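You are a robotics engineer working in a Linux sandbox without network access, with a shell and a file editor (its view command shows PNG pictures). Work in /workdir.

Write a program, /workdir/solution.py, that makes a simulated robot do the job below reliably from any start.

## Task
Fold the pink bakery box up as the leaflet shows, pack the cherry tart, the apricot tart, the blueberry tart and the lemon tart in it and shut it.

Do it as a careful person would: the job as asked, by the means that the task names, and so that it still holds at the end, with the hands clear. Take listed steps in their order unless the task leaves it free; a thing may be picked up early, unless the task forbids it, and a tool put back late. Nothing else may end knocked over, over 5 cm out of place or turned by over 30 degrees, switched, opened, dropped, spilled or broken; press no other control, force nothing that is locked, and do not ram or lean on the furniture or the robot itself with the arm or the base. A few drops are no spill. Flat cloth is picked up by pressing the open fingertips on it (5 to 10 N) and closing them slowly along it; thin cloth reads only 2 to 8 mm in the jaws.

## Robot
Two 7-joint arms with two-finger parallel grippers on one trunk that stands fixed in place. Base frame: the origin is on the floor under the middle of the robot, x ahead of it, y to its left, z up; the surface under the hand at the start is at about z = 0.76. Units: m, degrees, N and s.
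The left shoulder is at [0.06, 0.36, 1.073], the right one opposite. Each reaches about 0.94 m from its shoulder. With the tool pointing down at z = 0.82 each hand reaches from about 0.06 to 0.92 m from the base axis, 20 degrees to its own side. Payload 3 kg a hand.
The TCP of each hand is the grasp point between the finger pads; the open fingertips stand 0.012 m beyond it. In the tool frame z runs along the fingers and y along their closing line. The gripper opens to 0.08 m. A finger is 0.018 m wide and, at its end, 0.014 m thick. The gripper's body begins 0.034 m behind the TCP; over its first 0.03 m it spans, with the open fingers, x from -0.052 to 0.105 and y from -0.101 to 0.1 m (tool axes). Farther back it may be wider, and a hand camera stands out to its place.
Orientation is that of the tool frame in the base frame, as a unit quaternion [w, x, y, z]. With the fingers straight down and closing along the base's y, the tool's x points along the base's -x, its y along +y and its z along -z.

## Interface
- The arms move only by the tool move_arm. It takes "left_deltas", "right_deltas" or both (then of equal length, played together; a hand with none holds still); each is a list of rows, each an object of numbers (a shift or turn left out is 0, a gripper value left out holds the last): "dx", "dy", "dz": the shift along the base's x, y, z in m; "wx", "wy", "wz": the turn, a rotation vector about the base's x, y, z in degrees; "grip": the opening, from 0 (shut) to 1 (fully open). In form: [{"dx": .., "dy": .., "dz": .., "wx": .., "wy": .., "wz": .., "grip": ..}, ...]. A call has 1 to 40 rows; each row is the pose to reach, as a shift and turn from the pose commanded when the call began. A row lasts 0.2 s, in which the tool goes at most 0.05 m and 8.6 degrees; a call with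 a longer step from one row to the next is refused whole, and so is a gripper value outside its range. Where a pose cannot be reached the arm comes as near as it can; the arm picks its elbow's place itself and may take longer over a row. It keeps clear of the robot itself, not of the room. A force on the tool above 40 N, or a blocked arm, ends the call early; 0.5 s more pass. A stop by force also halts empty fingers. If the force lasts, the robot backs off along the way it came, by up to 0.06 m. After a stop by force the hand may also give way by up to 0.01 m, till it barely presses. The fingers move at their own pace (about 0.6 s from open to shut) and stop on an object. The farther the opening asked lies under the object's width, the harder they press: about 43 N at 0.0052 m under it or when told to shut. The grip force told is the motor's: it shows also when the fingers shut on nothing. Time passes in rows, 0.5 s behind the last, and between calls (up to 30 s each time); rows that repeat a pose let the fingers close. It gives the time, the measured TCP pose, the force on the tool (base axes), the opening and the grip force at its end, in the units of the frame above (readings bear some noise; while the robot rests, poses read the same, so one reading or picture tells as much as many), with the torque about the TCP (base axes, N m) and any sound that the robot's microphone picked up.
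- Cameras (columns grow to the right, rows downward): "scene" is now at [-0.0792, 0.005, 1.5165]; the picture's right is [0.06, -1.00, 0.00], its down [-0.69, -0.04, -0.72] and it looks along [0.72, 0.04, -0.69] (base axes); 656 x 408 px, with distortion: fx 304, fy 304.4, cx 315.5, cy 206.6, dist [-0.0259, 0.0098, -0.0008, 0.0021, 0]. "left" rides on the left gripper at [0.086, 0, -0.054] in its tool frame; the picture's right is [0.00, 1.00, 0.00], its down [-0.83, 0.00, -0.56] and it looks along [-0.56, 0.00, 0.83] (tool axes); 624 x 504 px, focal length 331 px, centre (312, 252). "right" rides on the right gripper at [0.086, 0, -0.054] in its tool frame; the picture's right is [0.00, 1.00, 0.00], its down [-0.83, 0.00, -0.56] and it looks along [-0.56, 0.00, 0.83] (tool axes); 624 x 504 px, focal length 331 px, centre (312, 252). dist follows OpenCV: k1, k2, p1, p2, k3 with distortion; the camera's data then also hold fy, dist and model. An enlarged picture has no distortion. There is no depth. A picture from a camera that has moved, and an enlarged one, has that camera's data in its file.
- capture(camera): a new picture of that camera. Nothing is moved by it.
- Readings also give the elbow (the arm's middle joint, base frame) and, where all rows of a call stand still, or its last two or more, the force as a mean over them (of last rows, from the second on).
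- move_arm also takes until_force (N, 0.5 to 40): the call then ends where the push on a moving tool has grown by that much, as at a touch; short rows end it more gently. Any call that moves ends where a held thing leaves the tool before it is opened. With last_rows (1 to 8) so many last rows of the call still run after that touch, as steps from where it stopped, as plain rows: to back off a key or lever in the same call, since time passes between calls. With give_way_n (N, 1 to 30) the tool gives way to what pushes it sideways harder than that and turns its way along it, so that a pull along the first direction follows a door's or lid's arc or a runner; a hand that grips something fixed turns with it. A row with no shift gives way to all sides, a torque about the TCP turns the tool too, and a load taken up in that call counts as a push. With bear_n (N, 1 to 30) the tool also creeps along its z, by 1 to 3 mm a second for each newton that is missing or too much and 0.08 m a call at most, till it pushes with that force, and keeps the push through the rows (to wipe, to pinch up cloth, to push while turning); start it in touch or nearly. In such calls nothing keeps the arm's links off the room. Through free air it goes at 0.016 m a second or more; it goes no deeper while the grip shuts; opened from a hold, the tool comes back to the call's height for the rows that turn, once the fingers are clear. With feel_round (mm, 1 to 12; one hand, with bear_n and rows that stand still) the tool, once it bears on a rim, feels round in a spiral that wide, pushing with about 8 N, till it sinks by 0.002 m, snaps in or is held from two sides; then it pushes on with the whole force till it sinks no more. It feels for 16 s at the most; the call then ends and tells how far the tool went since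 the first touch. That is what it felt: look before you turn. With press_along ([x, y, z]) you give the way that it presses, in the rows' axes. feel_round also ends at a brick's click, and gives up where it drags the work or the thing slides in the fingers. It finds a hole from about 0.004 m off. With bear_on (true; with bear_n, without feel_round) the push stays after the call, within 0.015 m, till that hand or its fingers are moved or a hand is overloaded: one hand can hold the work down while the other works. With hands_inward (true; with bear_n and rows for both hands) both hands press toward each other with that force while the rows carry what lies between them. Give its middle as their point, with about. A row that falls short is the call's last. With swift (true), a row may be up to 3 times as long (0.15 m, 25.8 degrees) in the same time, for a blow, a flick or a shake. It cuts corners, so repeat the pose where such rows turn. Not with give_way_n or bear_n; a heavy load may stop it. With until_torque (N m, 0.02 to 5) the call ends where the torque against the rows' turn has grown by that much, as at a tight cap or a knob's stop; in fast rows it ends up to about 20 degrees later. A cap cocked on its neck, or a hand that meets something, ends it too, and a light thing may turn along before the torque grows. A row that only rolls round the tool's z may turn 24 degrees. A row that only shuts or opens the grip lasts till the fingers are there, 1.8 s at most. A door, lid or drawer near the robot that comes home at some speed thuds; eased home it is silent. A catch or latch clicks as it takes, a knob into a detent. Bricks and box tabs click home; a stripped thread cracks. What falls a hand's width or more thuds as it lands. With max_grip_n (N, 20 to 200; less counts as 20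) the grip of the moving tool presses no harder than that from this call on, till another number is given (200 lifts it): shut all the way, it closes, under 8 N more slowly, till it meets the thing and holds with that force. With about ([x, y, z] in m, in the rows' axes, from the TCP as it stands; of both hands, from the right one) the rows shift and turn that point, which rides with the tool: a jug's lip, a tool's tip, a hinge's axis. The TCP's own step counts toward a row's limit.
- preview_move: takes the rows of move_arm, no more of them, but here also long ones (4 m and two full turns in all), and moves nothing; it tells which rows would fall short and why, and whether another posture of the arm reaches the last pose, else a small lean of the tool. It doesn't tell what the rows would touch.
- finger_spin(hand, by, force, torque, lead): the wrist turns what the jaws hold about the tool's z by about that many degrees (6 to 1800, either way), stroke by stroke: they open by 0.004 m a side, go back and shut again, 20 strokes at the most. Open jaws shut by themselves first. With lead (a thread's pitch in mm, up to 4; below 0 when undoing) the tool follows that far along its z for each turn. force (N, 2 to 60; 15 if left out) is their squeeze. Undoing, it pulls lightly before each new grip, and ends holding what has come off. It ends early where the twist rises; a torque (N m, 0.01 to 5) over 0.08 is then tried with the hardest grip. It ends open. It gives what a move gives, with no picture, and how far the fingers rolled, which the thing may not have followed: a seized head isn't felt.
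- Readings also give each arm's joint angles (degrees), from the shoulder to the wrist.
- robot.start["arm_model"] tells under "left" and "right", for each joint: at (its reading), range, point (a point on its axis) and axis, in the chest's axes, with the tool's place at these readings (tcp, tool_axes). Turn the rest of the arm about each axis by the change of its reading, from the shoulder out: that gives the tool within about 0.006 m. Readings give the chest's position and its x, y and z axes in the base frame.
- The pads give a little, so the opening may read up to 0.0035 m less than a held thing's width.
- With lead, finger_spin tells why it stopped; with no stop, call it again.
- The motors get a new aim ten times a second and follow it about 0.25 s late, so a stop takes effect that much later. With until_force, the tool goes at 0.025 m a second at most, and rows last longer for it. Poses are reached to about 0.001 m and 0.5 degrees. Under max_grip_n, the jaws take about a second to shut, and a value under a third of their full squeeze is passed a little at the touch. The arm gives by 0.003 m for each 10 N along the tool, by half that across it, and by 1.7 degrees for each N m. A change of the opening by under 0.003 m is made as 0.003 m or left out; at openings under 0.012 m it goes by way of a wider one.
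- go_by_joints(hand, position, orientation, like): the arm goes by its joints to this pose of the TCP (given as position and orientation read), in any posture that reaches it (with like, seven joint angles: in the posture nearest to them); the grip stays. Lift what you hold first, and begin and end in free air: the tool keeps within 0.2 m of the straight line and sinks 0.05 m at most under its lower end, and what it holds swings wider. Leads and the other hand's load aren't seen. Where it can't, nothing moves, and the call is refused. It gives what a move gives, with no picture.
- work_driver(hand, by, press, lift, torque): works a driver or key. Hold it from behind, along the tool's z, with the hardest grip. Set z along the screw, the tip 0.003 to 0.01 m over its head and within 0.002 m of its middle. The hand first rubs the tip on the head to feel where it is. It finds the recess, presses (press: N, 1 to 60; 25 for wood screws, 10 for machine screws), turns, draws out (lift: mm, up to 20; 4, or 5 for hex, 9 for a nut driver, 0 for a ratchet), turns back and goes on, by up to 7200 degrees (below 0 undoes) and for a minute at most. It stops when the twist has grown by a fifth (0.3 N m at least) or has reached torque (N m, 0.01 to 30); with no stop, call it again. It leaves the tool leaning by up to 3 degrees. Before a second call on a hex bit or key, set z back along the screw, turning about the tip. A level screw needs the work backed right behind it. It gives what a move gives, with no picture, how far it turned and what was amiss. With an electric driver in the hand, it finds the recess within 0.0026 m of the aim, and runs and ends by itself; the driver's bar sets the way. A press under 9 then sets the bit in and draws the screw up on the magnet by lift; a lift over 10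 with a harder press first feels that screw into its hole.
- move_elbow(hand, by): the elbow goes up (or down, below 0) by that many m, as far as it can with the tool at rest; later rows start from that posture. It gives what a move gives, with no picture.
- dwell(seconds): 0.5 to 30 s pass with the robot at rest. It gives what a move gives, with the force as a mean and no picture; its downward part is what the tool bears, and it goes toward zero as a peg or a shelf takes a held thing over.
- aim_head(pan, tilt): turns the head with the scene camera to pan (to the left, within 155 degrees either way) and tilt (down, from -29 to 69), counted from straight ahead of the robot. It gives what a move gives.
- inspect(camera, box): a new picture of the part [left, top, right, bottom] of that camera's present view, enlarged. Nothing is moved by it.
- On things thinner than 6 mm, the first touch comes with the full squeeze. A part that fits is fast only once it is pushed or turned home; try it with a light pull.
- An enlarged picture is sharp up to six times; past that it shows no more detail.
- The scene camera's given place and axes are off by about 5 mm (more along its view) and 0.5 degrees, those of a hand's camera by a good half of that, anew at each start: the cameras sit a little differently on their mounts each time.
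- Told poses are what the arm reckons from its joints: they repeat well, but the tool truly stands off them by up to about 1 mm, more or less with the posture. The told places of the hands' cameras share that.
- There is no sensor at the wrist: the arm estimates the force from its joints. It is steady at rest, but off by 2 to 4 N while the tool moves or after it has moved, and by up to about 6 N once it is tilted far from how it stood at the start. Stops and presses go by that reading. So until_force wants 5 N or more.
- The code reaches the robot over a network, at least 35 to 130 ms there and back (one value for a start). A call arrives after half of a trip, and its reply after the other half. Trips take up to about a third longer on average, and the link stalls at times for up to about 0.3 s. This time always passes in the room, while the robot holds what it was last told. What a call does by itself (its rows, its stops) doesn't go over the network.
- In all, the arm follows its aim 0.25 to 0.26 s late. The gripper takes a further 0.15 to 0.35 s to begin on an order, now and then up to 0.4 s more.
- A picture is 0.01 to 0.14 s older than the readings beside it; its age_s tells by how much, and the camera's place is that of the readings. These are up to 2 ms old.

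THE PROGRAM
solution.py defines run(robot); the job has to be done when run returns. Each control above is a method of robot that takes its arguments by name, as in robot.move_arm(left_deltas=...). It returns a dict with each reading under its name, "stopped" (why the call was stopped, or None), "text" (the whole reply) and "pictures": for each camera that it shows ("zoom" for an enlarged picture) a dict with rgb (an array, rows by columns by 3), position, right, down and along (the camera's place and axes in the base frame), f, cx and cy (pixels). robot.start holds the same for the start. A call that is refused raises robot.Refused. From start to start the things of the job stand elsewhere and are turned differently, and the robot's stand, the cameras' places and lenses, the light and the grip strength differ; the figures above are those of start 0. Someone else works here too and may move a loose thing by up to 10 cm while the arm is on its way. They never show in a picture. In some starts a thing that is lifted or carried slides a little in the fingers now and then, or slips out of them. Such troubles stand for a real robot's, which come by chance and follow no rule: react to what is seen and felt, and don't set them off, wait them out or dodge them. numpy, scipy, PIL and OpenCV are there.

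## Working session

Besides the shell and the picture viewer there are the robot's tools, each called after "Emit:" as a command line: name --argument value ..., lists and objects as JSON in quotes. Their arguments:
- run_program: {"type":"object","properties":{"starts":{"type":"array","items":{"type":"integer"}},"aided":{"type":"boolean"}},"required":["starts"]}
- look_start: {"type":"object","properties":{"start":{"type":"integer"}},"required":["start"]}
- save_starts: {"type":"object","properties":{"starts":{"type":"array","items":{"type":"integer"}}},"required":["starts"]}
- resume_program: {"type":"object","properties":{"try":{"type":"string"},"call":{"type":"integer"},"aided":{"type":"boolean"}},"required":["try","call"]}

Start 0 reads:
t: 0.0
left_position: [0.5798, 0.3594, 1.0126]
left_orientation: [0.0, 0.0, 1.0, 0.0]
left_force: [0.1, -0.1, -0.2]
left_torque: [-0.03, 0.03, 0.0]
left_opening: 0.0799
left_grasp_force: 0.0
left_joint angles: [0.3, -0.8, -0.2, 128.7, 0.0, 52.1, 0.1]
left_elbow: [0.1381, 0.3602, 1.3901]
right_position: [0.5638, -0.1333, 1.0833]
right_orientation: [-0.001, 0.0, 1.0, 0.0]
right_force: [-0.1, 0.0, 0.0]
right_torque: [-0.03, -0.02, 0.0]
right_opening: 0.0799
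right_grasp_force: 0.1
right_joint angles: [20.3, 0.4, 3.9, 116.2, 0.0, 63.5, 24.2]
right_elbow: [0.1368, -0.3249, 1.388]
chest position: [-0.0, -0.0001, 1.073]
chest axes: [[1.0, 0.0, 0.0], [0.0, 1.0, 0.0], [0.0, 0.0, 1.0]]
head pan, tilt: [3.4, 43.7]
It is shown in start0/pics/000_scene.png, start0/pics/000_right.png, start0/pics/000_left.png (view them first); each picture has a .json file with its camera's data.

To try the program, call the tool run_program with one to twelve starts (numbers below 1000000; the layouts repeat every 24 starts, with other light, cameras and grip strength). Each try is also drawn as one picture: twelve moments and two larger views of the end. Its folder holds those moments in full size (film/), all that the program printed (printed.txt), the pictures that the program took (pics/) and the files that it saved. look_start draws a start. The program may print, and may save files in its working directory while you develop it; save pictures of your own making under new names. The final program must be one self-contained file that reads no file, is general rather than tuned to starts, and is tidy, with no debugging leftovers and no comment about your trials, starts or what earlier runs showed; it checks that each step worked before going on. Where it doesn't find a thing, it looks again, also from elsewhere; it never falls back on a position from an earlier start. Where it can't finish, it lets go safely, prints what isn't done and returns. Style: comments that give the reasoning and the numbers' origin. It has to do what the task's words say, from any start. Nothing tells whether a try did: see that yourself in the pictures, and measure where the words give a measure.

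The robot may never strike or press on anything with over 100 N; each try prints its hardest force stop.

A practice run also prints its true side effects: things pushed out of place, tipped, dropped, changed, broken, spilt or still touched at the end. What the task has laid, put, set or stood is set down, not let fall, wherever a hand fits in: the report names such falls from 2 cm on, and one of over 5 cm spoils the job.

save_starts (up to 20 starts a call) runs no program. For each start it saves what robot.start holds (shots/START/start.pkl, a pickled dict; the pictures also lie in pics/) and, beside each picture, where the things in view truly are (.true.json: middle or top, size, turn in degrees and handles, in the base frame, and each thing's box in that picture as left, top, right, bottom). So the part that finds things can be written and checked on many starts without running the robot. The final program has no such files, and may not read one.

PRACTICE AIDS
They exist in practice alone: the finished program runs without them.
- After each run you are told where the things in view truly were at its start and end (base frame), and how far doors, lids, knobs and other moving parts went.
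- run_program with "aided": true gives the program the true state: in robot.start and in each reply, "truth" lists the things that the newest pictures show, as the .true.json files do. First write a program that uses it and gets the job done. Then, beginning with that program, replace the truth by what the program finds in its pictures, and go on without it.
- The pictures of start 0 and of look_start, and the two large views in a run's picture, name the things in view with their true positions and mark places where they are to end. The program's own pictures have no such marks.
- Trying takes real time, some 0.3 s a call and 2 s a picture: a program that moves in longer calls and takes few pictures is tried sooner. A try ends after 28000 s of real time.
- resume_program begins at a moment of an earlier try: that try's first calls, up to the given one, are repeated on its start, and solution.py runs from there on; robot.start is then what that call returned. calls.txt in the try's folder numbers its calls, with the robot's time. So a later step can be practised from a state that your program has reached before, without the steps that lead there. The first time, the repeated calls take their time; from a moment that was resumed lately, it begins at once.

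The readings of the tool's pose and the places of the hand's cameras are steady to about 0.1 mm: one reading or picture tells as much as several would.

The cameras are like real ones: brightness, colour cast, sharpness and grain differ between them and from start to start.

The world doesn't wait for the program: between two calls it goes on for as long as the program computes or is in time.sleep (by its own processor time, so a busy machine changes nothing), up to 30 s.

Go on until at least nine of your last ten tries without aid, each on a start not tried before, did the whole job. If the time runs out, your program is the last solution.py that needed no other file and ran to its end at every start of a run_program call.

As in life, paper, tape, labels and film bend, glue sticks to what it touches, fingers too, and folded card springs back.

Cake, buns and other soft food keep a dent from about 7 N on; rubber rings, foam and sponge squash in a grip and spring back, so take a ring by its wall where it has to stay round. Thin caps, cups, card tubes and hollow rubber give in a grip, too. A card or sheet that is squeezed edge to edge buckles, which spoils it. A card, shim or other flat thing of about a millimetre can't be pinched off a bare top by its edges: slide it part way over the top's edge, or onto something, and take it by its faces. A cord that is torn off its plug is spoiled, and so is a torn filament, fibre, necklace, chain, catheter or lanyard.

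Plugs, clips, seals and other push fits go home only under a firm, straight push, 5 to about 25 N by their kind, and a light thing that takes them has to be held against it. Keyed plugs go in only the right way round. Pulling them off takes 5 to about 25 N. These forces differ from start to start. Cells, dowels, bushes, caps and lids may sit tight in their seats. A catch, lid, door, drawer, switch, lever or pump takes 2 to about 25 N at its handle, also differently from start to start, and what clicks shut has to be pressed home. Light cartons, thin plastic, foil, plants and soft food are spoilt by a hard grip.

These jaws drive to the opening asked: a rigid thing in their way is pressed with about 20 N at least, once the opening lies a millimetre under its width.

```bash
cd /workdir; ls -laR . | head -50; cat start0/pics/*.json; nproc; free -g; python3 -V
```

```text
.:
total 16
drwxr-xr-x  4 agent agent 4096 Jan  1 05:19 .
drwxr-xr-x 22 root  root  4096 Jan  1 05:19 ..
drwxr-xr-x  2 agent agent 4096 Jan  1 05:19 pics
drwxr-xr-x  3 agent agent 4096 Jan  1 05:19 start0

./pics:
total 8
drwxr-xr-x 2 agent agent 4096 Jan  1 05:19 .
drwxr-xr-x 4 agent agent 4096 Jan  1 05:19 ..

./start0:
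total 12
drwxr-xr-x 3 agent agent 4096 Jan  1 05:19 .
drwxr-xr-x 4 agent agent 4096 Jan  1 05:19 ..
drwxr-xr-x 2 agent agent 4096 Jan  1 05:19 pics

./start0/pics:
total 1172
drwxr-xr-x 2 agent agent   4096 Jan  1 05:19 .
drwxr-xr-x 3 agent agent   4096 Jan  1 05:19 ..
-rw-r--r-- 1 agent agent    196 Jan  1  1970 000_left.json
-rw-r--r-- 1 agent agent 392534 Jan  1  1970 000_left.png
-rw-r--r-- 1 agent agent    196 Jan  1  1970 000_right.json
-rw-r--r-- 1 agent agent 393864 Jan  1  1970 000_right.png
-rw-r--r-- 1 agent agent    277 Jan  1  1970 000_scene.json
-rw-r--r-- 1 agent agent 385847 Jan  1  1970 000_scene.png
{"position": [0.4944, 0.3591, 1.0675], "right": [0.0014, 1.0, -0.0016], "down": [0.8265, -0.0003, 0.5629], "along": [0.5629, -0.002, -0.8265], "f": 331.1, "cx": 312.0, "cy": 252.0, "age_s": 0.107}{"position": [0.4794, -0.1332, 1.138], "right": [0.0004, 1.0, -0.0022], "down": [0.8272, 0.0009, 0.5619], "along": [0.5619, -0.0021, -0.8272], "f": 331.1, "cx": 312.0, "cy": 252.0, "age_s": 0.115}{"position": [-0.0792, 0.005, 1.5165], "right": [0.0591, -0.9983, 0.0], "down": [-0.6891, -0.0408, -0.7235], "along": [0.7222, 0.0427, -0.6903], "f": 304.0, "cx": 315.5, "cy": 206.6, "fy": 304.4, "dist": [-0.0259, 0.0098, -0.0008, 0.0021, 0], "model": "radial", "age_s": 0.119}2
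               total        used        free      shared  buff/cache   available
Mem:               3           0           3           0           0           3
Swap:              0           0           0
Python 3.13.15
```

View /workdir/start0/pics/000_scene.png

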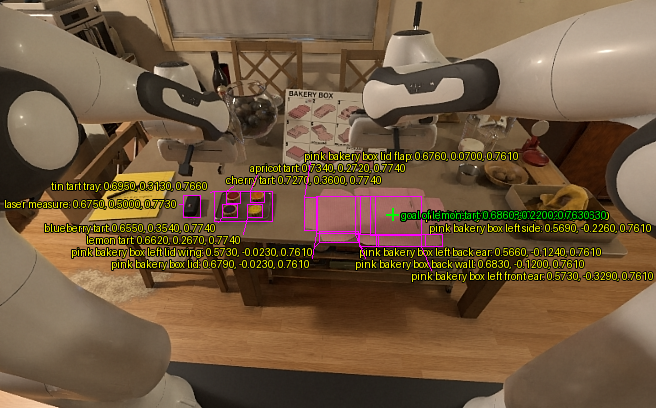

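View /workdir/start0/pics/000_right.png

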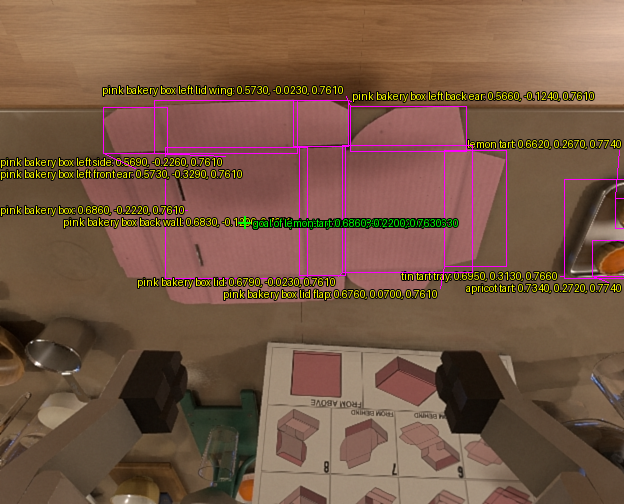

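View /workdir/start0/pics/000_left.png

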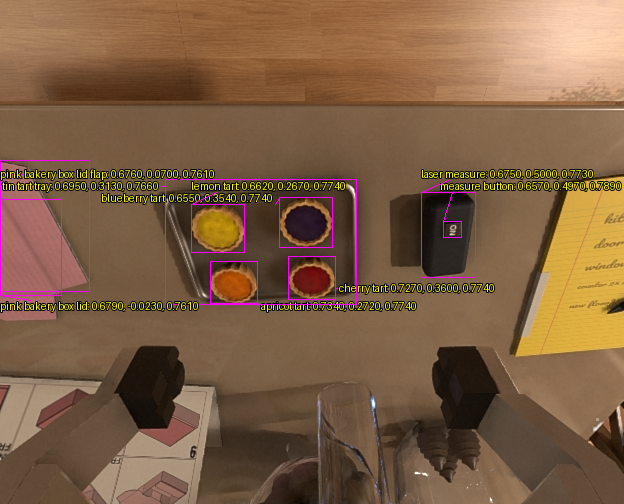

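Emit:
save_starts --starts '[0,1,2,3,4,5,6,7,8,9,10,11]'

```text
shots/0: start.pkl, pics/000_scene.true.json, pics/000_right.true.json, pics/000_left.true.json
shots/1: start.pkl, pics/000_scene.true.json, pics/000_right.true.json, pics/000_left.true.json
shots/2: start.pkl, pics/000_scene.true.json, pics/000_right.true.json, pics/000_left.true.json
shots/3: start.pkl, pics/000_scene.true.json, pics/000_right.true.json, pics/000_left.true.json
shots/4: start.pkl, pics/000_scene.true.json, pics/000_right.true.json, pics/000_left.true.json
shots/5: start.pkl, pics/000_scene.true.json, pics/000_right.true.json, pics/000_left.true.json
shots/6: start.pkl, pics/000_scene.true.json, pics/000_right.true.json, pics/000_left.true.json
shots/7: start.pkl, pics/000_scene.true.json, pics/000_right.true.json, pics/000_left.true.json
shots/8: start.pkl, pics/000_scene.true.json, pics/000_right.true.json, pics/000_left.true.json
shots/9: start.pkl, pics/000_scene.true.json, pics/000_right.true.json, pics/000_left.true.json
shots/10: start.pkl, pics/000_scene.true.json, pics/000_right.true.json, pics/000_left.true.json
shots/11: start.pkl, pics/000_scene.true.json, pics/000_right.true.json, pics/000_left.true.json
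```

```bash
cd /workdir; ls -R shots | head -40; cat shots/0/pics/*scene*.true.json; pip list 2>/dev/null
```

```text
shots:
0
1
10
11
2
3
4
5
6
7
8
9

shots/0:
pics
start.pkl

shots/0/pics:
000_left.json
000_left.png
000_left.true.json
000_right.json
000_right.png
000_right.true.json
000_scene.json
000_scene.png
000_scene.true.json

shots/1:
pics
start.pkl

shots/1/pics:
000_left.json
000_left.png
000_left.true.json
000_right.json
000_right.png
000_right.true.json
{"time_s": 0.0, "things": [{"name": "pink bakery box", "centre": [0.686, -0.222, 0.761], "size": [0.183, 0.153, 0.003], "yaw": 2.0, "tilt": 0, "foot_top_z": [0.76, 0.763], "box": [370, 196, 421, 235]}, {"name": "cherry tart", "centre": [0.727, 0.36, 0.774], "size": [0.05, 0.049, 0.02], "yaw": -85.0, "tilt": 0, "foot_top_z": [0.764, 0.784], "box": [226, 191, 240, 203]}, {"name": "pink bakery box inside", "top": [0.686, -0.22, 0.763], "size": [0.156, 0.116], "yaw": 2.0}, {"name": "apricot tart", "centre": [0.734, 0.272, 0.774], "size": [0.05, 0.049, 0.02], "yaw": -62.0, "tilt": 0, "foot_top_z": [0.764, 0.784], "box": [250, 191, 264, 202]}, {"name": "blueberry tart", "centre": [0.655, 0.354, 0.774], "size": [0.05, 0.049, 0.02], "yaw": -39.0, "tilt": 0, "foot_top_z": [0.764, 0.784], "box": [222, 204, 237, 217]}, {"name": "lemon tart", "centre": [0.662, 0.267, 0.774], "size": [0.05, 0.049, 0.02], "yaw": -16.0, "tilt": 0, "foot_top_z": [0.764, 0.784], "box": [247, 204, 262, 217]}, {"name": "measure button", "centre": [0.657, 0.497, 0.789], "handles": [[0.657, 0.497, 0.79]], "moves": "slides", "axis": [0.0, 0.0, -1.0], "now": -0.0, "shut_open": [0.0, 0.003]}, {"name": "tin tart tray", "centre": [0.695, 0.313, 0.766], "size": [0.19, 0.145, 0.012], "yaw": -85.0, "tilt": 0, "foot_top_z": [0.76, 0.772], "box": [214, 191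, 272, 221]}, {"name": "laser measure", "centre": [0.675, 0.5, 0.773], "size": [0.09, 0.044, 0.027], "yaw": 8.0, "tilt": 0, "foot_top_z": [0.76, 0.787], "box": [183, 195, 200, 217]}, {"name": "pink bakery box left back ear", "centre": [0.566, -0.124, 0.761], "handles": [[0.575, -0.102, 0.761]], "moves": "turns", "axis": [1.0, 0.04, 0.0], "pivot": [0.566, -0.153, 0.761], "now": 0.0, "shut_open": [90.0, 0.0], "box": [359, 234, 378, 246]}, {"name": "pink bakery box left side", "centre": [0.569, -0.226, 0.761], "moves": "turns", "axis": [-0.04, 1.0, 0.0], "pivot": [0.595, -0.225, 0.761], "now": -0.0, "shut_open": [90.0, 0.0], "box": [376, 234, 425, 246]}, {"name": "pink bakery box left lid wing", "centre": [0.573, -0.023, 0.761], "handles": [[0.557, -0.012, 0.761]], "moves": "turns", "axis": [-0.04, 1.0, 0.0], "pivot": [0.592, -0.026, 0.761], "now": 0.0, "shut_open": [90.0, 0.0], "box": [319, 231, 358, 242]}, {"name": "pink bakery box back wall", "centre": [0.683, -0.12, 0.761], "moves": "turns", "axis": [1.0, 0.04, 0.0], "pivot": [0.684, -0.145, 0.761], "now": -0.0, "shut_open": [90.0, 0.0], "box": [355, 196, 375, 234]}, {"name": "pink bakery box lid", "centre": [0.679, -0.023, 0.761], "moves": "turns", "axis": [1.0, 0.04, 0.0], "pivot": [0.682, -0.094, 0.761], "now": 0.0, "shut_open": [90.0, 0.0], "box": [316, 196, 360, 233]}, {"name": "pink bakery box left front ear", "centre": [0.573, -0.329, 0.761], "handles": [[0.584, -0.351, 0.761]], "moves": "turns", "axis": [-1.0, -0.04, 0.0], "pivot": [0.571, -0.299, 0.761], "now": -0.0, "shut_open": [90.0, 0.0], "box": [421, 234, 442, 246]}, {"name": "pink bakery box lid flap", "centre": [0.676, 0.07, 0.761], "handles": [[0.675, 0.084, 0.761]], "moves": "turns", "axis": [1.0, 0.04, 0.0], "pivot": [0.676, 0.049, 0.761], "now": 0.0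, "shut_open": [90.0, 0.0], "box": [304, 197, 317, 230]}]}
```

Emit:
save_starts --starts '[12,13,14,15,16,17,18,19,20,21,22,23]'

```text
shots/12: start.pkl, pics/000_scene.true.json, pics/000_right.true.json, pics/000_left.true.json
shots/13: start.pkl, pics/000_scene.true.json, pics/000_right.true.json, pics/000_left.true.json
shots/14: start.pkl, pics/000_scene.true.json, pics/000_right.true.json, pics/000_left.true.json
shots/15: start.pkl, pics/000_scene.true.json, pics/000_right.true.json, pics/000_left.true.json
shots/16: start.pkl, pics/000_scene.true.json, pics/000_right.true.json, pics/000_left.true.json
shots/17: start.pkl, pics/000_scene.true.json, pics/000_right.true.json, pics/000_left.true.json
shots/18: start.pkl, pics/000_scene.true.json, pics/000_right.true.json, pics/000_left.true.json
shots/19: start.pkl, pics/000_scene.true.json, pics/000_right.true.json, pics/000_left.true.json
shots/20: start.pkl, pics/000_scene.true.json, pics/000_right.true.json, pics/000_left.true.json
shots/21: start.pkl, pics/000_scene.true.json, pics/000_right.true.json, pics/000_left.true.json
shots/22: start.pkl, pics/000_scene.true.json, pics/000_right.true.json, pics/000_left.true.json
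shots/23: start.pkl, pics/000_scene.true.json, pics/000_right.true.json, pics/000_left.true.json
```

```bash
cd /workdir; cat > t.py <<'E'
import json,glob,pickle
for s in range(24):
    d={}
    for f in glob.glob(f'shots/{s}/pics/*.true.json'):
        for t in json.load(open(f))['things']: d[t['name']]=t
    if s==0:
        for k,v in d.items(): print(v)
    print('---',s)
    for k,v in d.items():
        if 'moves' in v and 'bakery' in k: continue
        print('  ',k,v.get('centre',v.get('top')),v.get('size'),v.get('yaw'))
st=pickle.load(open('shots/0/start.pkl','rb'))
for k,v in st.items():
    if k!='pictures': print(k,v)
print({k:{a:(b.shape if hasattr(b,'shape') else b) for a,b in v.items()} for k,v in st['pictures'].items()})
E
python3 t.py; python3 -c "import cv2,scipy,numpy;print(cv2.__version__,scipy.__version__,numpy.__version__)"; python3 -c "import matplotlib"; python3 -c "import mujoco"; which gcc g++
```

```text
{'name': 'pink bakery box', 'centre': [0.686, -0.222, 0.761], 'size': [0.183, 0.153, 0.003], 'yaw': 2.0, 'tilt': 0, 'foot_top_z': [0.76, 0.763]}
{'name': 'cherry tart', 'centre': [0.727, 0.36, 0.774], 'size': [0.05, 0.049, 0.02], 'yaw': -85.0, 'tilt': 0, 'foot_top_z': [0.764, 0.784], 'box': [288, 256, 335, 299]}
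{'name': 'pink bakery box inside', 'top': [0.686, -0.22, 0.763], 'size': [0.156, 0.116], 'yaw': 2.0}
{'name': 'apricot tart', 'centre': [0.734, 0.272, 0.774], 'size': [0.05, 0.049, 0.02], 'yaw': -62.0, 'tilt': 0, 'foot_top_z': [0.764, 0.784], 'box': [210, 261, 257, 303]}
{'name': 'blueberry tart', 'centre': [0.655, 0.354, 0.774], 'size': [0.05, 0.049, 0.02], 'yaw': -39.0, 'tilt': 0, 'foot_top_z': [0.764, 0.784], 'box': [279, 197, 332, 247]}
{'name': 'lemon tart', 'centre': [0.662, 0.267, 0.774], 'size': [0.05, 0.049, 0.02], 'yaw': -16.0, 'tilt': 0, 'foot_top_z': [0.764, 0.784], 'box': [191, 204, 244, 252]}
{'name': 'measure button', 'centre': [0.657, 0.497, 0.789], 'handles': [[0.657, 0.497, 0.79]], 'moves': 'slides', 'axis': [0.0, 0.0, -1.0], 'now': -0.0, 'shut_open': [0.0, 0.003], 'box': [443, 221, 461, 237]}
{'name': 'tin tart tray', 'centre': [0.695, 0.313, 0.766], 'size': [0.19, 0.145, 0.012], 'yaw': -85.0, 'tilt': 0, 'foot_top_z': [0.76, 0.772], 'box': [165, 179, 356, 304]}
{'name': 'laser measure', 'centre': [0.675, 0.5, 0.773], 'size': [0.09, 0.044, 0.027], 'yaw': 8.0, 'tilt': 0, 'foot_top_z': [0.76, 0.787], 'box': [421, 192, 475, 277]}
{'name': 'pink bakery box left back ear', 'centre': [0.566, -0.124, 0.761], 'handles': [[0.575, -0.102, 0.761]], 'moves': 'turns', 'axis': [1.0, 0.04, 0.0], 'pivot': [0.566, -0.153, 0.761], 'now': 0.0, 'shut_open': [90.0, 0.0]}
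{'name': 'pink bakery box left side', 'centre': [0.569, -0.226, 0.761], 'moves': 'turns', 'axis': [-0.04, 1.0, 0.0], 'pivot': [0.595, -0.225, 0.761], 'now': -0.0, 'shut_open': [90.0, 0.0]}
{'name': 'pink bakery box left lid wing', 'centre': [0.573, -0.023, 0.761], 'handles': [[0.557, -0.012, 0.761]], 'moves': 'turns', 'axis': [-0.04, 1.0, 0.0], 'pivot': [0.592, -0.026, 0.761], 'now': 0.0, 'shut_open': [90.0, 0.0]}
{'name': 'pink bakery box back wall', 'centre': [0.683, -0.12, 0.761], 'moves': 'turns', 'axis': [1.0, 0.04, 0.0], 'pivot': [0.684, -0.145, 0.761], 'now': -0.0, 'shut_open': [90.0, 0.0]}
{'name': 'pink bakery box lid', 'centre': [0.679, -0.023, 0.761], 'moves': 'turns', 'axis': [1.0, 0.04, 0.0], 'pivot': [0.682, -0.094, 0.761], 'now': 0.0, 'shut_open': [90.0, 0.0], 'box': [0, 199, 61, 295]}
{'name': 'pink bakery box left front ear', 'centre': [0.573, -0.329, 0.761], 'handles': [[0.584, -0.351, 0.761]], 'moves': 'turns', 'axis': [-1.0, -0.04, 0.0], 'pivot': [0.571, -0.299, 0.761], 'now': -0.0, 'shut_open': [90.0, 0.0]}
{'name': 'pink bakery box lid flap', 'centre': [0.676, 0.07, 0.761], 'handles': [[0.675, 0.084, 0.761]], 'moves': 'turns', 'axis': [1.0, 0.04, 0.0], 'pivot': [0.676, 0.049, 0.761], 'now': 0.0, 'shut_open': [90.0, 0.0], 'box': [0, 160, 89, 291]}
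--- 0
   pink bakery box [0.686, -0.222, 0.761] [0.183, 0.153, 0.003] 2.0
   cherry tart [0.727, 0.36, 0.774] [0.05, 0.049, 0.02] -85.0
   pink bakery box inside [0.686, -0.22, 0.763] [0.156, 0.116] 2.0
   apricot tart [0.734, 0.272, 0.774] [0.05, 0.049, 0.02] -62.0
   blueberry tart [0.655, 0.354, 0.774] [0.05, 0.049, 0.02] -39.0
   lemon tart [0.662, 0.267, 0.774] [0.05, 0.049, 0.02] -16.0
   measure button [0.657, 0.497, 0.789] None None
   tin tart tray [0.695, 0.313, 0.766] [0.19, 0.145, 0.012] -85.0
   laser measure [0.675, 0.5, 0.773] [0.09, 0.044, 0.027] 8.0
--- 1
   pink bakery box [0.744, -0.37, 0.761] [0.183, 0.153, 0.003] 25.0
   cherry tart [0.618, 0.205, 0.774] [0.05, 0.049, 0.02] 23.0
   pink bakery box inside [0.743, -0.368, 0.763] [0.156, 0.116] 25.0
   apricot tart [0.699, 0.239, 0.774] [0.05, 0.049, 0.02] 46.0
   blueberry tart [0.647, 0.139, 0.774] [0.05, 0.049, 0.02] 69.0
   lemon tart [0.728, 0.173, 0.774] [0.05, 0.049, 0.02] 92.0
   measure button [0.657, 0.347, 0.789] None None
   laser measure [0.675, 0.35, 0.773] [0.09, 0.044, 0.027] 8.0
   tin tart tray [0.673, 0.189, 0.766] [0.19, 0.145, 0.012] 23.0
--- 2
   pink bakery box [0.714, -0.237, 0.761] [0.183, 0.153, 0.003] 1.0
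   cherry tart [0.808, 0.327, 0.774] [0.05, 0.049, 0.02] -106.0
   pink bakery box inside [0.714, -0.235, 0.763] [0.156, 0.116] 1.0
   apricot tart [0.783, 0.243, 0.774] [0.05, 0.049, 0.02] -83.0
   blueberry tart [0.739, 0.347, 0.774] [0.05, 0.049, 0.02] -60.0
   lemon tart [0.714, 0.263, 0.774] [0.05, 0.049, 0.02] -37.0
   measure button [0.657, 0.447, 0.789] None None
--- 3
   pink bakery box [0.725, -0.224, 0.761] [0.183, 0.153, 0.003] 4.0
   cherry tart [0.744, 0.399, 0.774] [0.05, 0.049, 0.02] -19.0
   pink bakery box inside [0.725, -0.223, 0.763] [0.156, 0.116] 4.0
   apricot tart [0.827, 0.37, 0.774] [0.05, 0.049, 0.02] 4.0
   blueberry tart [0.72, 0.331, 0.774] [0.05, 0.049, 0.02] 27.0
   lemon tart [0.803, 0.302, 0.774] [0.05, 0.049, 0.02] 50.0
   measure button [0.707, 0.497, 0.789] None None
   laser measure [0.725, 0.5, 0.773] [0.09, 0.044, 0.027] 8.0
   tin tart tray [0.774, 0.35, 0.766] [0.19, 0.145, 0.012] -19.0
--- 4
   pink bakery box [0.727, -0.277, 0.761] [0.183, 0.153, 0.003] 2.0
   cherry tart [0.617, 0.222, 0.774] [0.05, 0.049, 0.02] 6.0
   pink bakery box inside [0.726, -0.276, 0.763] [0.156, 0.116] 2.0
   apricot tart [0.705, 0.231, 0.774] [0.05, 0.049, 0.02] 29.0
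   blueberry tart [0.624, 0.15, 0.774] [0.05, 0.049, 0.02] 52.0
   lemon tart [0.712, 0.159, 0.774] [0.05, 0.049, 0.02] 75.0
   measure button [0.657, 0.397, 0.789] None None
   tin tart tray [0.664, 0.19, 0.766] [0.19, 0.145, 0.012] 6.0
   laser measure [0.675, 0.4, 0.773] [0.09, 0.044, 0.027] 8.0
--- 5
   pink bakery box [0.709, -0.225, 0.761] [0.183, 0.153, 0.003] 16.0
   cherry tart [0.661, 0.34, 0.774] [0.05, 0.049, 0.02] -16.0
   pink bakery box inside [0.709, -0.223, 0.763] [0.156, 0.116] 16.0
   apricot tart [0.746, 0.316, 0.774] [0.05, 0.049, 0.02] 7.0
   blueberry tart [0.641, 0.271, 0.774] [0.05, 0.049, 0.02] 30.0
   lemon tart [0.726, 0.247, 0.774] [0.05, 0.049, 0.02] 53.0
   measure button [0.657, 0.447, 0.789] None None
   tin tart tray [0.694, 0.294, 0.766] [0.19, 0.145, 0.012] -16.0
   laser measure [0.675, 0.45, 0.773] [0.09, 0.044, 0.027] 8.0
--- 6
   pink bakery box [0.716, -0.209, 0.761] [0.183, 0.153, 0.003] -4.0
   cherry tart [0.707, 0.218, 0.774] [0.05, 0.049, 0.02] 107.0
   pink bakery box inside [0.716, -0.208, 0.763] [0.156, 0.116] -4.0
   apricot tart [0.681, 0.302, 0.774] [0.05, 0.049, 0.02] 130.0
   blueberry tart [0.776, 0.24, 0.774] [0.05, 0.049, 0.02] 153.0
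   lemon tart [0.749, 0.324, 0.774] [0.05, 0.049, 0.02] 176.0
   measure button [0.707, 0.497, 0.789] None None
   tin tart tray [0.728, 0.271, 0.766] [0.19, 0.145, 0.012] 107.0
--- 7
   pink bakery box [0.735, -0.255, 0.761] [0.183, 0.153, 0.003] -163.0
   cherry tart [0.833, 0.321, 0.774] [0.05, 0.049, 0.02] -98.0
   pink bakery box inside [0.735, -0.257, 0.763] [0.156, 0.116] -163.0
   apricot tart [0.821, 0.234, 0.774] [0.05, 0.049, 0.02] -75.0
   blueberry tart [0.762, 0.331, 0.774] [0.05, 0.049, 0.02] -52.0
   lemon tart [0.749, 0.244, 0.774] [0.05, 0.049, 0.02] -29.0
   tin tart tray [0.791, 0.283, 0.766] [0.19, 0.145, 0.012] -98.0
   measure button [0.707, 0.497, 0.789] None None
--- 8
   pink bakery box [0.704, -0.306, 0.761] [0.183, 0.153, 0.003] -177.0
   cherry tart [0.734, 0.047, 0.774] [0.05, 0.049, 0.02] 167.0
   pink bakery box inside [0.704, -0.308, 0.763] [0.156, 0.116] -177.0
   apricot tart [0.648, 0.066, 0.774] [0.05, 0.049, 0.02] -170.0
   blueberry tart [0.75, 0.118, 0.774] [0.05, 0.049, 0.02] -147.0
   lemon tart [0.664, 0.137, 0.774] [0.05, 0.049, 0.02] -124.0
   tin tart tray [0.699, 0.092, 0.766] [0.19, 0.145, 0.012] 167.0
   measure button [0.657, 0.397, 0.789] None None
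--- 9
   pink bakery box [0.726, -0.352, 0.761] [0.183, 0.153, 0.003] 4.0
   cherry tart [0.767, 0.116, 0.774] [0.05, 0.049, 0.02] 75.0
   pink bakery box inside [0.726, -0.351, 0.763] [0.156, 0.116] 4.0
   apricot tart [0.789, 0.201, 0.774] [0.05, 0.049, 0.02] 98.0
   blueberry tart [0.837, 0.098, 0.774] [0.05, 0.049, 0.02] 121.0
   lemon tart [0.859, 0.183, 0.774] [0.05, 0.049, 0.02] 144.0
   measure button [0.707, 0.347, 0.789] None None
   laser measure [0.725, 0.35, 0.773] [0.09, 0.044, 0.027] 8.0
   tin tart tray [0.813, 0.149, 0.766] [0.19, 0.145, 0.012] 75.0
--- 10
   pink bakery box [0.747, -0.36, 0.761] [0.183, 0.153, 0.003] -3.0
   cherry tart [0.774, 0.096, 0.774] [0.05, 0.049, 0.02] 164.0
   pink bakery box inside [0.747, -0.358, 0.763] [0.156, 0.116] -3.0
   apricot tart [0.69, 0.119, 0.774] [0.05, 0.049, 0.02] -173.0
   blueberry tart [0.794, 0.165, 0.774] [0.05, 0.049, 0.02] -150.0
   lemon tart [0.709, 0.189, 0.774] [0.05, 0.049, 0.02] -127.0
   tin tart tray [0.742, 0.142, 0.766] [0.19, 0.145, 0.012] 164.0
   measure button [0.707, 0.347, 0.789] None None
   laser measure [0.725, 0.35, 0.773] [0.09, 0.044, 0.027] 8.0
--- 11
   pink bakery box [0.696, -0.325, 0.761] [0.183, 0.153, 0.003] 22.0
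   cherry tart [0.736, 0.232, 0.774] [0.05, 0.049, 0.02] -42.0
   pink bakery box inside [0.695, -0.323, 0.763] [0.156, 0.116] 22.0
   apricot tart [0.802, 0.174, 0.774] [0.05, 0.049, 0.02] -19.0
   blueberry tart [0.688, 0.178, 0.774] [0.05, 0.049, 0.02] 4.0
   lemon tart [0.754, 0.12, 0.774] [0.05, 0.049, 0.02] 27.0
   measure button [0.657, 0.347, 0.789] None None
   laser measure [0.675, 0.35, 0.773] [0.09, 0.044, 0.027] 8.0
   tin tart tray [0.745, 0.176, 0.766] [0.19, 0.145, 0.012] -42.0
--- 12
   pink bakery box [0.689, -0.357, 0.761] [0.183, 0.153, 0.003] -23.0
   cherry tart [0.782, 0.143, 0.774] [0.05, 0.049, 0.02] 156.0
   pink bakery box inside [0.689, -0.355, 0.763] [0.156, 0.116] -23.0
   apricot tart [0.702, 0.18, 0.774] [0.05, 0.049, 0.02] 179.0
   blueberry tart [0.812, 0.209, 0.774] [0.05, 0.049, 0.02] -158.0
   lemon tart [0.732, 0.245, 0.774] [0.05, 0.049, 0.02] -135.0
   yellow legal pad [0.732, 0.595, 0.763] [0.262, 0.236, 0.007] 8.0
--- 13
   pink bakery box [0.71, -0.214, 0.761] [0.183, 0.153, 0.003] 24.0
   cherry tart [0.771, 0.355, 0.774] [0.05, 0.049, 0.02] -68.0
   pink bakery box inside [0.709, -0.212, 0.763] [0.156, 0.116] 24.0
   apricot tart [0.804, 0.274, 0.774] [0.05, 0.049, 0.02] -45.0
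   blueberry tart [0.704, 0.329, 0.774] [0.05, 0.049, 0.02] -22.0
   lemon tart [0.737, 0.247, 0.774] [0.05, 0.049, 0.02] 1.0
--- 14
   pink bakery box [0.733, -0.29, 0.761] [0.183, 0.153, 0.003] -3.0
   cherry tart [0.706, 0.123, 0.774] [0.05, 0.049, 0.02] 110.0
   pink bakery box inside [0.733, -0.288, 0.763] [0.156, 0.116] -3.0
   apricot tart [0.676, 0.206, 0.774] [0.05, 0.049, 0.02] 133.0
   blueberry tart [0.774, 0.147, 0.774] [0.05, 0.049, 0.02] 156.0
   lemon tart [0.744, 0.23, 0.774] [0.05, 0.049, 0.02] 179.0
   measure button [0.657, 0.397, 0.789] None None
   tin tart tray [0.725, 0.176, 0.766] [0.19, 0.145, 0.012] 110.0
   laser measure [0.675, 0.4, 0.773] [0.09, 0.044, 0.027] 8.0
--- 15
   pink bakery box [0.713, -0.301, 0.761] [0.183, 0.153, 0.003] -3.0
   cherry tart [0.76, 0.222, 0.774] [0.05, 0.049, 0.02] -158.0
   pink bakery box inside [0.713, -0.299, 0.763] [0.156, 0.116] -3.0
   apricot tart [0.678, 0.189, 0.774] [0.05, 0.049, 0.02] -135.0
   blueberry tart [0.733, 0.289, 0.774] [0.05, 0.049, 0.02] -112.0
   lemon tart [0.652, 0.256, 0.774] [0.05, 0.049, 0.02] -89.0
   measure button [0.657, 0.397, 0.789] None None
   tin tart tray [0.706, 0.239, 0.766] [0.19, 0.145, 0.012] -158.0
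   laser measure [0.675, 0.4, 0.773] [0.09, 0.044, 0.027] 8.0
--- 16
   pink bakery box [0.729, -0.274, 0.761] [0.183, 0.153, 0.003] 2.0
   cherry tart [0.685, 0.181, 0.774] [0.05, 0.049, 0.02] 109.0
   pink bakery box inside [0.729, -0.273, 0.763] [0.156, 0.116] 2.0
   apricot tart [0.656, 0.264, 0.774] [0.05, 0.049, 0.02] 132.0
   blueberry tart [0.753, 0.205, 0.774] [0.05, 0.049, 0.02] 155.0
   lemon tart [0.724, 0.288, 0.774] [0.05, 0.049, 0.02] 178.0
   measure button [0.657, 0.397, 0.789] None None
   laser measure [0.675, 0.4, 0.773] [0.09, 0.044, 0.027] 8.0
   tin tart tray [0.705, 0.235, 0.766] [0.19, 0.145, 0.012] 109.0
--- 17
   pink bakery box [0.719, -0.326, 0.761] [0.183, 0.153, 0.003] 6.0
   cherry tart [0.714, 0.251, 0.774] [0.05, 0.049, 0.02] 6.0
   pink bakery box inside [0.719, -0.324, 0.763] [0.156, 0.116] 6.0
   apricot tart [0.801, 0.259, 0.774] [0.05, 0.049, 0.02] 29.0
   blueberry tart [0.721, 0.179, 0.774] [0.05, 0.049, 0.02] 52.0
   lemon tart [0.808, 0.188, 0.774] [0.05, 0.049, 0.02] 75.0
   tin tart tray [0.761, 0.219, 0.766] [0.19, 0.145, 0.012] 6.0
   measure button [0.707, 0.397, 0.789] None None
   laser measure [0.725, 0.4, 0.773] [0.09, 0.044, 0.027] 8.0
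--- 18
   pink bakery box [0.712, -0.257, 0.761] [0.183, 0.153, 0.003] -178.0
   cherry tart [0.673, 0.352, 0.774] [0.05, 0.049, 0.02] 14.0
   pink bakery box inside [0.712, -0.259, 0.763] [0.156, 0.116] -178.0
   apricot tart [0.759, 0.373, 0.774] [0.05, 0.049, 0.02] 37.0
   blueberry tart [0.691, 0.282, 0.774] [0.05, 0.049, 0.02] 60.0
   lemon tart [0.776, 0.303, 0.774] [0.05, 0.049, 0.02] 83.0
--- 19
   pink bakery box [0.768, -0.326, 0.761] [0.183, 0.153, 0.003] 153.0
   cherry tart [0.71, -0.052, 0.774] [0.05, 0.049, 0.02] 90.0
   pink bakery box inside [0.767, -0.327, 0.763] [0.156, 0.116] 153.0
   apricot tart [0.71, 0.036, 0.774] [0.05, 0.049, 0.02] 113.0
   blueberry tart [0.782, -0.052, 0.774] [0.05, 0.049, 0.02] 136.0
   lemon tart [0.782, 0.036, 0.774] [0.05, 0.049, 0.02] 159.0
   measure button [0.657, 0.297, 0.789] None None
   tin tart tray [0.746, -0.008, 0.766] [0.19, 0.145, 0.012] 90.0
   laser measure [0.675, 0.3, 0.773] [0.09, 0.044, 0.027] 8.0
   glass water bottle [0.985, 0.215, 0.912] [0.086, 0.086, 0.305] 20.0
--- 20
   pink bakery box [0.748, -0.23, 0.761] [0.183, 0.153, 0.003] 16.0
   cherry tart [0.734, 0.272, 0.774] [0.05, 0.049, 0.02] -21.0
   pink bakery box inside [0.748, -0.229, 0.763] [0.156, 0.116] 16.0
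   apricot tart [0.816, 0.24, 0.774] [0.05, 0.049, 0.02] 2.0
   blueberry tart [0.707, 0.205, 0.774] [0.05, 0.049, 0.02] 25.0
   lemon tart [0.789, 0.173, 0.774] [0.05, 0.049, 0.02] 48.0
   tin tart tray [0.761, 0.222, 0.766] [0.19, 0.145, 0.012] -21.0
   measure button [0.707, 0.447, 0.789] None None
   laser measure [0.725, 0.45, 0.773] [0.09, 0.044, 0.027] 8.0
--- 21
   pink bakery box [0.694, -0.276, 0.761] [0.183, 0.153, 0.003] -13.0
   cherry tart [0.659, 0.26, 0.774] [0.05, 0.049, 0.02] -34.0
   pink bakery box inside [0.694, -0.274, 0.763] [0.156, 0.116] -13.0
   apricot tart [0.732, 0.21, 0.774] [0.05, 0.049, 0.02] -11.0
   blueberry tart [0.618, 0.2, 0.774] [0.05, 0.049, 0.02] 12.0
   lemon tart [0.691, 0.15, 0.774] [0.05, 0.049, 0.02] 35.0
   tin tart tray [0.675, 0.205, 0.766] [0.19, 0.145, 0.012] -34.0
   measure button [0.657, 0.397, 0.789] None None
   laser measure [0.675, 0.4, 0.773] [0.09, 0.044, 0.027] 8.0
--- 22
   pink bakery box [0.715, -0.387, 0.761] [0.183, 0.153, 0.003] 19.0
   cherry tart [0.711, 0.047, 0.774] [0.05, 0.049, 0.02] 106.0
   pink bakery box inside [0.715, -0.385, 0.763] [0.156, 0.116] 19.0
   apricot tart [0.687, 0.131, 0.774] [0.05, 0.049, 0.02] 129.0
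   blueberry tart [0.78, 0.067, 0.774] [0.05, 0.049, 0.02] 152.0
   lemon tart [0.756, 0.152, 0.774] [0.05, 0.049, 0.02] 175.0
   tin tart tray [0.733, 0.099, 0.766] [0.19, 0.145, 0.012] 106.0
   measure button [0.657, 0.297, 0.789] None None
   laser measure [0.675, 0.3, 0.773] [0.09, 0.044, 0.027] 8.0
--- 23
   pink bakery box [0.729, -0.275, 0.761] [0.183, 0.153, 0.003] -6.0
   cherry tart [0.775, 0.257, 0.774] [0.05, 0.049, 0.02] -75.0
   pink bakery box inside [0.729, -0.274, 0.763] [0.156, 0.116] -6.0
   apricot tart [0.798, 0.172, 0.774] [0.05, 0.049, 0.02] -52.0
   blueberry tart [0.705, 0.239, 0.774] [0.05, 0.049, 0.02] -29.0
   lemon tart [0.728, 0.154, 0.774] [0.05, 0.049, 0.02] -6.0
   measure button [0.657, 0.397, 0.789] None None
   laser measure [0.675, 0.4, 0.773] [0.09, 0.044, 0.027] 8.0
stopped None
text t: 0.0
left_position: [0.5798, 0.3594, 1.0126]
left_orientation: [0.0, 0.0, 1.0, 0.0]
left_force: [0.1, -0.1, -0.2]
left_torque: [-0.03, 0.03, 0.0]
left_opening: 0.0799
left_grasp_force: 0.0
left_joint angles: [0.3, -0.8, -0.2, 128.7, 0.0, 52.1, 0.1]
left_elbow: [0.1381, 0.3602, 1.3901]
right_position: [0.5638, -0.1333, 1.0833]
right_orientation: [-0.001, 0.0, 1.0, 0.0]
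right_force: [-0.1, 0.0, 0.0]
right_torque: [-0.03, -0.02, 0.0]
right_opening: 0.0799
right_grasp_force: 0.1
right_joint angles: [20.3, 0.4, 3.9, 116.2, 0.0, 63.5, 24.2]
right_elbow: [0.1368, -0.3249, 1.388]
chest position: [-0.0, -0.0001, 1.073]
chest axes: [[1.0, 0.0, 0.0], [0.0, 1.0, 0.0], [0.0, 0.0, 1.0]]
head pan, tilt: [3.4, 43.7]
t 0.0
left_position [0.5798, 0.3594, 1.0126]
left_orientation [0.0, 0.0, 1.0, 0.0]
left_force [0.1, -0.1, -0.2]
left_torque [-0.03, 0.03, 0.0]
left_opening 0.0799
left_grasp_force 0.0
left_joint angles [0.3, -0.8, -0.2, 128.7, 0.0, 52.1, 0.1]
left_elbow [0.1381, 0.3602, 1.3901]
right_position [0.5638, -0.1333, 1.0833]
right_orientation [-0.001, 0.0, 1.0, 0.0]
right_force [-0.1, 0.0, 0.0]
right_torque [-0.03, -0.02, 0.0]
right_opening 0.0799
right_grasp_force 0.1
right_joint angles [20.3, 0.4, 3.9, 116.2, 0.0, 63.5, 24.2]
right_elbow [0.1368, -0.3249, 1.388]
chest position [-0.0, -0.0001, 1.073]
chest axes [[1.0, 0.0, 0.0], [0.0, 1.0, 0.0], [0.0, 0.0, 1.0]]
head pan, tilt [3.4, 43.7]
arm_model {'left': {'at': [0.28, -0.82, -0.2, 128.66, -0.02, 52.15, 0.07], 'range': [[-164.0, 164.0], [-99.0, 99.0], [-164.0, 164.0], [6.0, 174.0], [-164.0, 164.0], [-33.0, 179.0], [-209.0, 119.0]], 'point': [[0.06, 0.36, 0.0], [0.06, 0.36, 0.0], [0.0555, 0.36, 0.316], [0.138, 0.3599, 0.3172], [0.4918, 0.3594, 0.1467], [0.4918, 0.3594, 0.1467], [0.5799, 0.3593, 0.0398]], 'axis': [[0.0, 0.0, -1.0], [0.0049, 1.0, 0.0], [0.0144, -0.0001, -0.9999], [0.0013, 1.0, -0.0001], [-0.7897, 0.0011, 0.6134], [0.0015, 1.0, 0.0002], [-0.0002, -0.0002, 1.0]], 'slides': [False, False, False, False, False, False, False], 'tcp': [0.5799, 0.3594, -0.0602], 'tool_axes': [[-1.0, 0.0004, -0.0002], [0.0004, 1.0, 0.0002], [0.0002, 0.0002, -1.0]]}, 'right': {'at': [20.35, 0.39, 3.89, 116.17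, -0.04, 63.52, 24.22], 'range': [[-164.0, 164.0], [-99.0, 99.0], [-164.0, 164.0], [6.0, 174.0], [-164.0, 164.0], [-33.0, 179.0], [-209.0, 119.0]], 'point': [[0.06, -0.36, 0.0], [0.06, -0.36, 0.0], [0.062, -0.3593, 0.316], [0.1372, -0.3254, 0.3154], [0.4841, -0.1692, 0.2176], [0.4841, -0.1692, 0.2176], [0.5642, -0.1331, 0.1104]], 'axis': [[0.0, 0.0, 1.0], [-0.3477, 0.9376, 0.0], [0.0064, 0.0024, 1.0], [-0.4105, 0.9118, 0.0005], [0.8156, 0.3674, -0.4471], [-0.4108, 0.9117, -0.0001], [-0.0011, -0.0006, -1.0]], 'slides': [False, False, False, False, False, False, False], 'tcp': [0.5641, -0.1332, 0.0104], 'tool_axes': [[-1.0, -0.0006, 0.0011], [-0.0006, 1.0, -0.0006], [-0.0011, -0.0006, -1.0]]}}
{'scene': {'position': (3,), 'right': (3,), 'down': (3,), 'along': (3,), 'f': 304.0, 'cx': 315.5, 'cy': 206.6, 'fy': 304.4, 'dist': (5,), 'model': 'radial', 'age_s': 0.119, 'rgb': (408, 656, 3)}, 'right': {'position': (3,), 'right': (3,), 'down': (3,), 'along': (3,), 'f': 331.1, 'cx': 312.0, 'cy': 252.0, 'age_s': 0.115, 'rgb': (504, 624, 3)}, 'left': {'position': (3,), 'right': (3,), 'down': (3,), 'along': (3,), 'f': 331.1, 'cx': 312.0, 'cy': 252.0, 'age_s': 0.107, 'rgb': (504, 624, 3)}}
4.12.0 1.16.1 2.3.5Traceback (most recent call last):
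  File "<string>", line 1, in <module>
    import matplotlib
ModuleNotFoundError: No module named 'matplotlib'
which: no gcc in (/usr/local/sbin:/usr/local/bin:/usr/sbin:/usr/bin:/sbin:/bin)
which: no g++ in (/usr/local/sbin:/usr/local/bin:/usr/sbin:/usr/bin:/sbin:/bin)
```

```bash
cd /workdir; python3 -c "import mujoco; print(mujoco.__version__)"; cat > solution.py <<'E'
import numpy as np
from PIL import Image
def run(robot):
    r=robot.move_arm(right_deltas=[{"dy":-0.04*i,"dx":-0.015*i} for i in range(1,9)], left_deltas=[{"dy":0.01*i} for i in range(1,9)])
    print(r["text"])
    print(r.keys())
    r=robot.capture(camera="scene")
    r=robot.inspect(camera="scene", box=[275,80,385,170])
    print(r["text"], {k:(v.shape if hasattr(v,'shape') else v) for k,v in r["pictures"]["zoom"].items()})
    r=robot.inspect(camera="scene", box=[283,85,340,130])
    r=robot.inspect(camera="scene", box=[290,170,460,260])
E
python3 - <<'E'
from PIL import Image
ims=[Image.open(f'/workdir/shots/{s}/pics/000_scene.png') for s in range(24)]
for k in range(2):
    W=Image.new('RGB',(656*3,408*4))
    for i in range(12): W.paste(ims[k*12+i],((i%3)*656,(i//3)*408))
    W.save(f'/workdir/pics/m{k}.png')
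E
```

```text
3.10.0
```

Emit:
run_program --starts '[0]'

```text
start 0: the program ran to its end; ended at 3 s after 5 calls; force stops 0; side effects: none; picture: runs/003_start0/film.png
truly, at the start (base frame, m): pink bakery box middle [0.686, -0.222, 0.761], turned 2.0 degrees; cherry tart middle [0.727, 0.36, 0.774], turned -85.0 degrees; pink bakery box inside top [0.686, -0.22, 0.763], turned 2.0 degrees; apricot tart middle [0.734, 0.272, 0.774], turned -62.0 degrees; blueberry tart middle [0.655, 0.354, 0.774], turned -39.0 degrees; lemon tart middle [0.662, 0.267, 0.774], turned -16.0 degrees; measure button middle [0.657, 0.497, 0.789], slid to -0.0 (shut 0.0, open 0.003); tin tart tray middle [0.695, 0.313, 0.766], turned -85.0 degrees; laser measure middle [0.675, 0.5, 0.773], turned 8.0 degrees; pink bakery box left back ear middle [0.566, -0.124, 0.761], turned to 0.0 degrees (shut 90.0, open 0.0); pink bakery box left side middle [0.569, -0.226, 0.761], turned to -0.0 degrees (shut 90.0, open 0.0); pink bakery box left lid wing middle [0.573, -0.023, 0.761], turned to 0.0 degrees (shut 90.0, open 0.0); pink bakery box back wall middle [0.683, -0.12, 0.761], turned to -0.0 degrees (shut 90.0, open 0.0); pink bakery box lid middle [0.679, -0.023, 0.761], turned to 0.0 degrees (shut 90.0, open 0.0); pink bakery box left front ear middle [0.573, -0.329, 0.761], turned to -0.0 degrees (shut 90.0, open 0.0); pink bakery box lid flap middle [0.676, 0.07, 0.761], turned to 0.0 degrees (shut 90.0, open 0.0)
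truly, at the end (base frame, m): pink bakery box middle [0.686, -0.222, 0.761], turned 2.0 degrees; cherry tart middle [0.727, 0.36, 0.774], turned -85.0 degrees; pink bakery box inside top [0.686, -0.22, 0.763], turned 2.0 degrees; apricot tart middle [0.734, 0.272, 0.774], turned -62.0 degrees; blueberry tart middle [0.655, 0.354, 0.774], turned -39.0 degrees; lemon tart middle [0.662, 0.267, 0.774], turned -16.0 degrees; measure button middle [0.657, 0.497, 0.789], slid to -0.0 (shut 0.0, open 0.003); laser measure middle [0.675, 0.5, 0.773], turned 8.0 degrees; tin tart tray middle [0.695, 0.313, 0.766], turned -85.0 degrees; pink bakery box left front ear middle [0.573, -0.329, 0.761], turned to -0.0 degrees (shut 90.0, open 0.0); bottle stopper middle [0.985, 0.415, 1.065], turned 20.0 degrees; pink bakery box inner wall middle [0.692, -0.381, 0.761], turned to -0.0 degrees (shut 90.0, open 0.0); pink bakery box left side middle [0.569, -0.226, 0.761], turned to -0.0 degrees (shut 90.0, open 0.0); pink bakery box wall top middle [0.691, -0.353, 0.761], turned to -0.0 degrees (shut 90.0, open 0.0); yellow legal pad middle [0.732, 0.745, 0.763], turned 8.0 degrees; pink bakery box front wall middle [0.69, -0.324, 0.761], turned to -0.0 degrees (shut 90.0, open 0.0)
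truly, parts that move: measure button slides from 0 (shut) to 3 (open) mm: -0 at the start, -0 to -0 on the way, -0 at the end; pink bakery box left back ear turns from 90 (shut) to 0 (open) degrees: 0 at the start, 0 to 0 on the way, 0 at the end; pink bakery box left side turns from 90 (shut) to 0 (open) degrees: -0 at the start, -0 to -0 on the way, -0 at the end; pink bakery box left lid wing turns from 90 (shut) to 0 (open) degrees: 0 at the start, 0 to 0 on the way, 0 at the end; pink bakery box back wall turns from 90 (shut) to 0 (open) degrees: -0 at the start, -0 to -0 on the way, -0 at the end; pink bakery box lid turns from 90 (shut) to 0 (open) degrees: 0 at the start, 0 to 0 on the way, 0 at the end; pink bakery box left front ear turns from 90 (shut) to 0 (open) degrees: -0 at the start, -0 to -0 on the way, -0 at the end; pink bakery box lid flap turns from 90 (shut) to 0 (open) degrees: 0 at the start, 0 to 0 on the way, 0 at the end
t: 2.2
left_position: [0.5801, 0.4402, 1.0123]
left_orientation: [0.0, 0.0, 1.0, 0.0]
left_force: [0.2, 0.0, 0.9]
left_torque: [-0.07, -0.21, -0.14]
left_opening: 0.0799
left_grasp_force: 0.0
left_joint angles: [-4.1, 0.2, -4.7, 127.4, 0.1, 52.4, -8.8]
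left_elbow: [0.1429, 0.3731, 1.389]
right_position: [0.4434, -0.453, 1.0834]
right_orientation: [0.0, -0.001, 1.0, 0.002]
right_force: [1.4, 2.6, 4.0]
right_torque: [-0.38, 0.14, -0.07]
right_opening: 0.0799
right_grasp_force: 0.1
right_joint angles: [3.5, -28.6, -15.8, 144.4, -8.1, 63.6, -6.9]
right_elbow: [-0.0198, -0.387, 1.3881]
left joints allow a turn about the tool's z of: [200.0, -120.0]
right joints allow a turn about the tool's z of: [180.0, -250.0]
chest position: [0.0001, -0.0, 1.073]
chest axes: [[1.0, -0.0001, -0.0001], [0.0001, 1.0, -0.0001], [0.0001, 0.0001, 1.0]]
head pan, tilt: [3.4, 43.7]
dict_keys(['stopped', 'text', 't', 'left_position', 'left_orientation', 'left_force', 'left_torque', 'left_opening', 'left_grasp_force', 'left_joint angles', 'left_elbow', 'right_position', 'right_orientation', 'right_force', 'right_torque', 'right_opening', 'right_grasp_force', 'right_joint angles', 'right_elbow', "left joints allow a turn about the tool's z of", "right joints allow a turn about the tool's z of", 'chest position', 'chest axes', 'head pan, tilt', 'pictures'])
4.55 times; it has an f, cx and cy of its own {'position': (3,), 'right': (3,), 'down': (3,), 'along': (3,), 'f': 1384.4, 'cx': 262.2, 'cy': 578.0, 'age_s': 0.123, 'rgb': (412, 656, 3)}
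```

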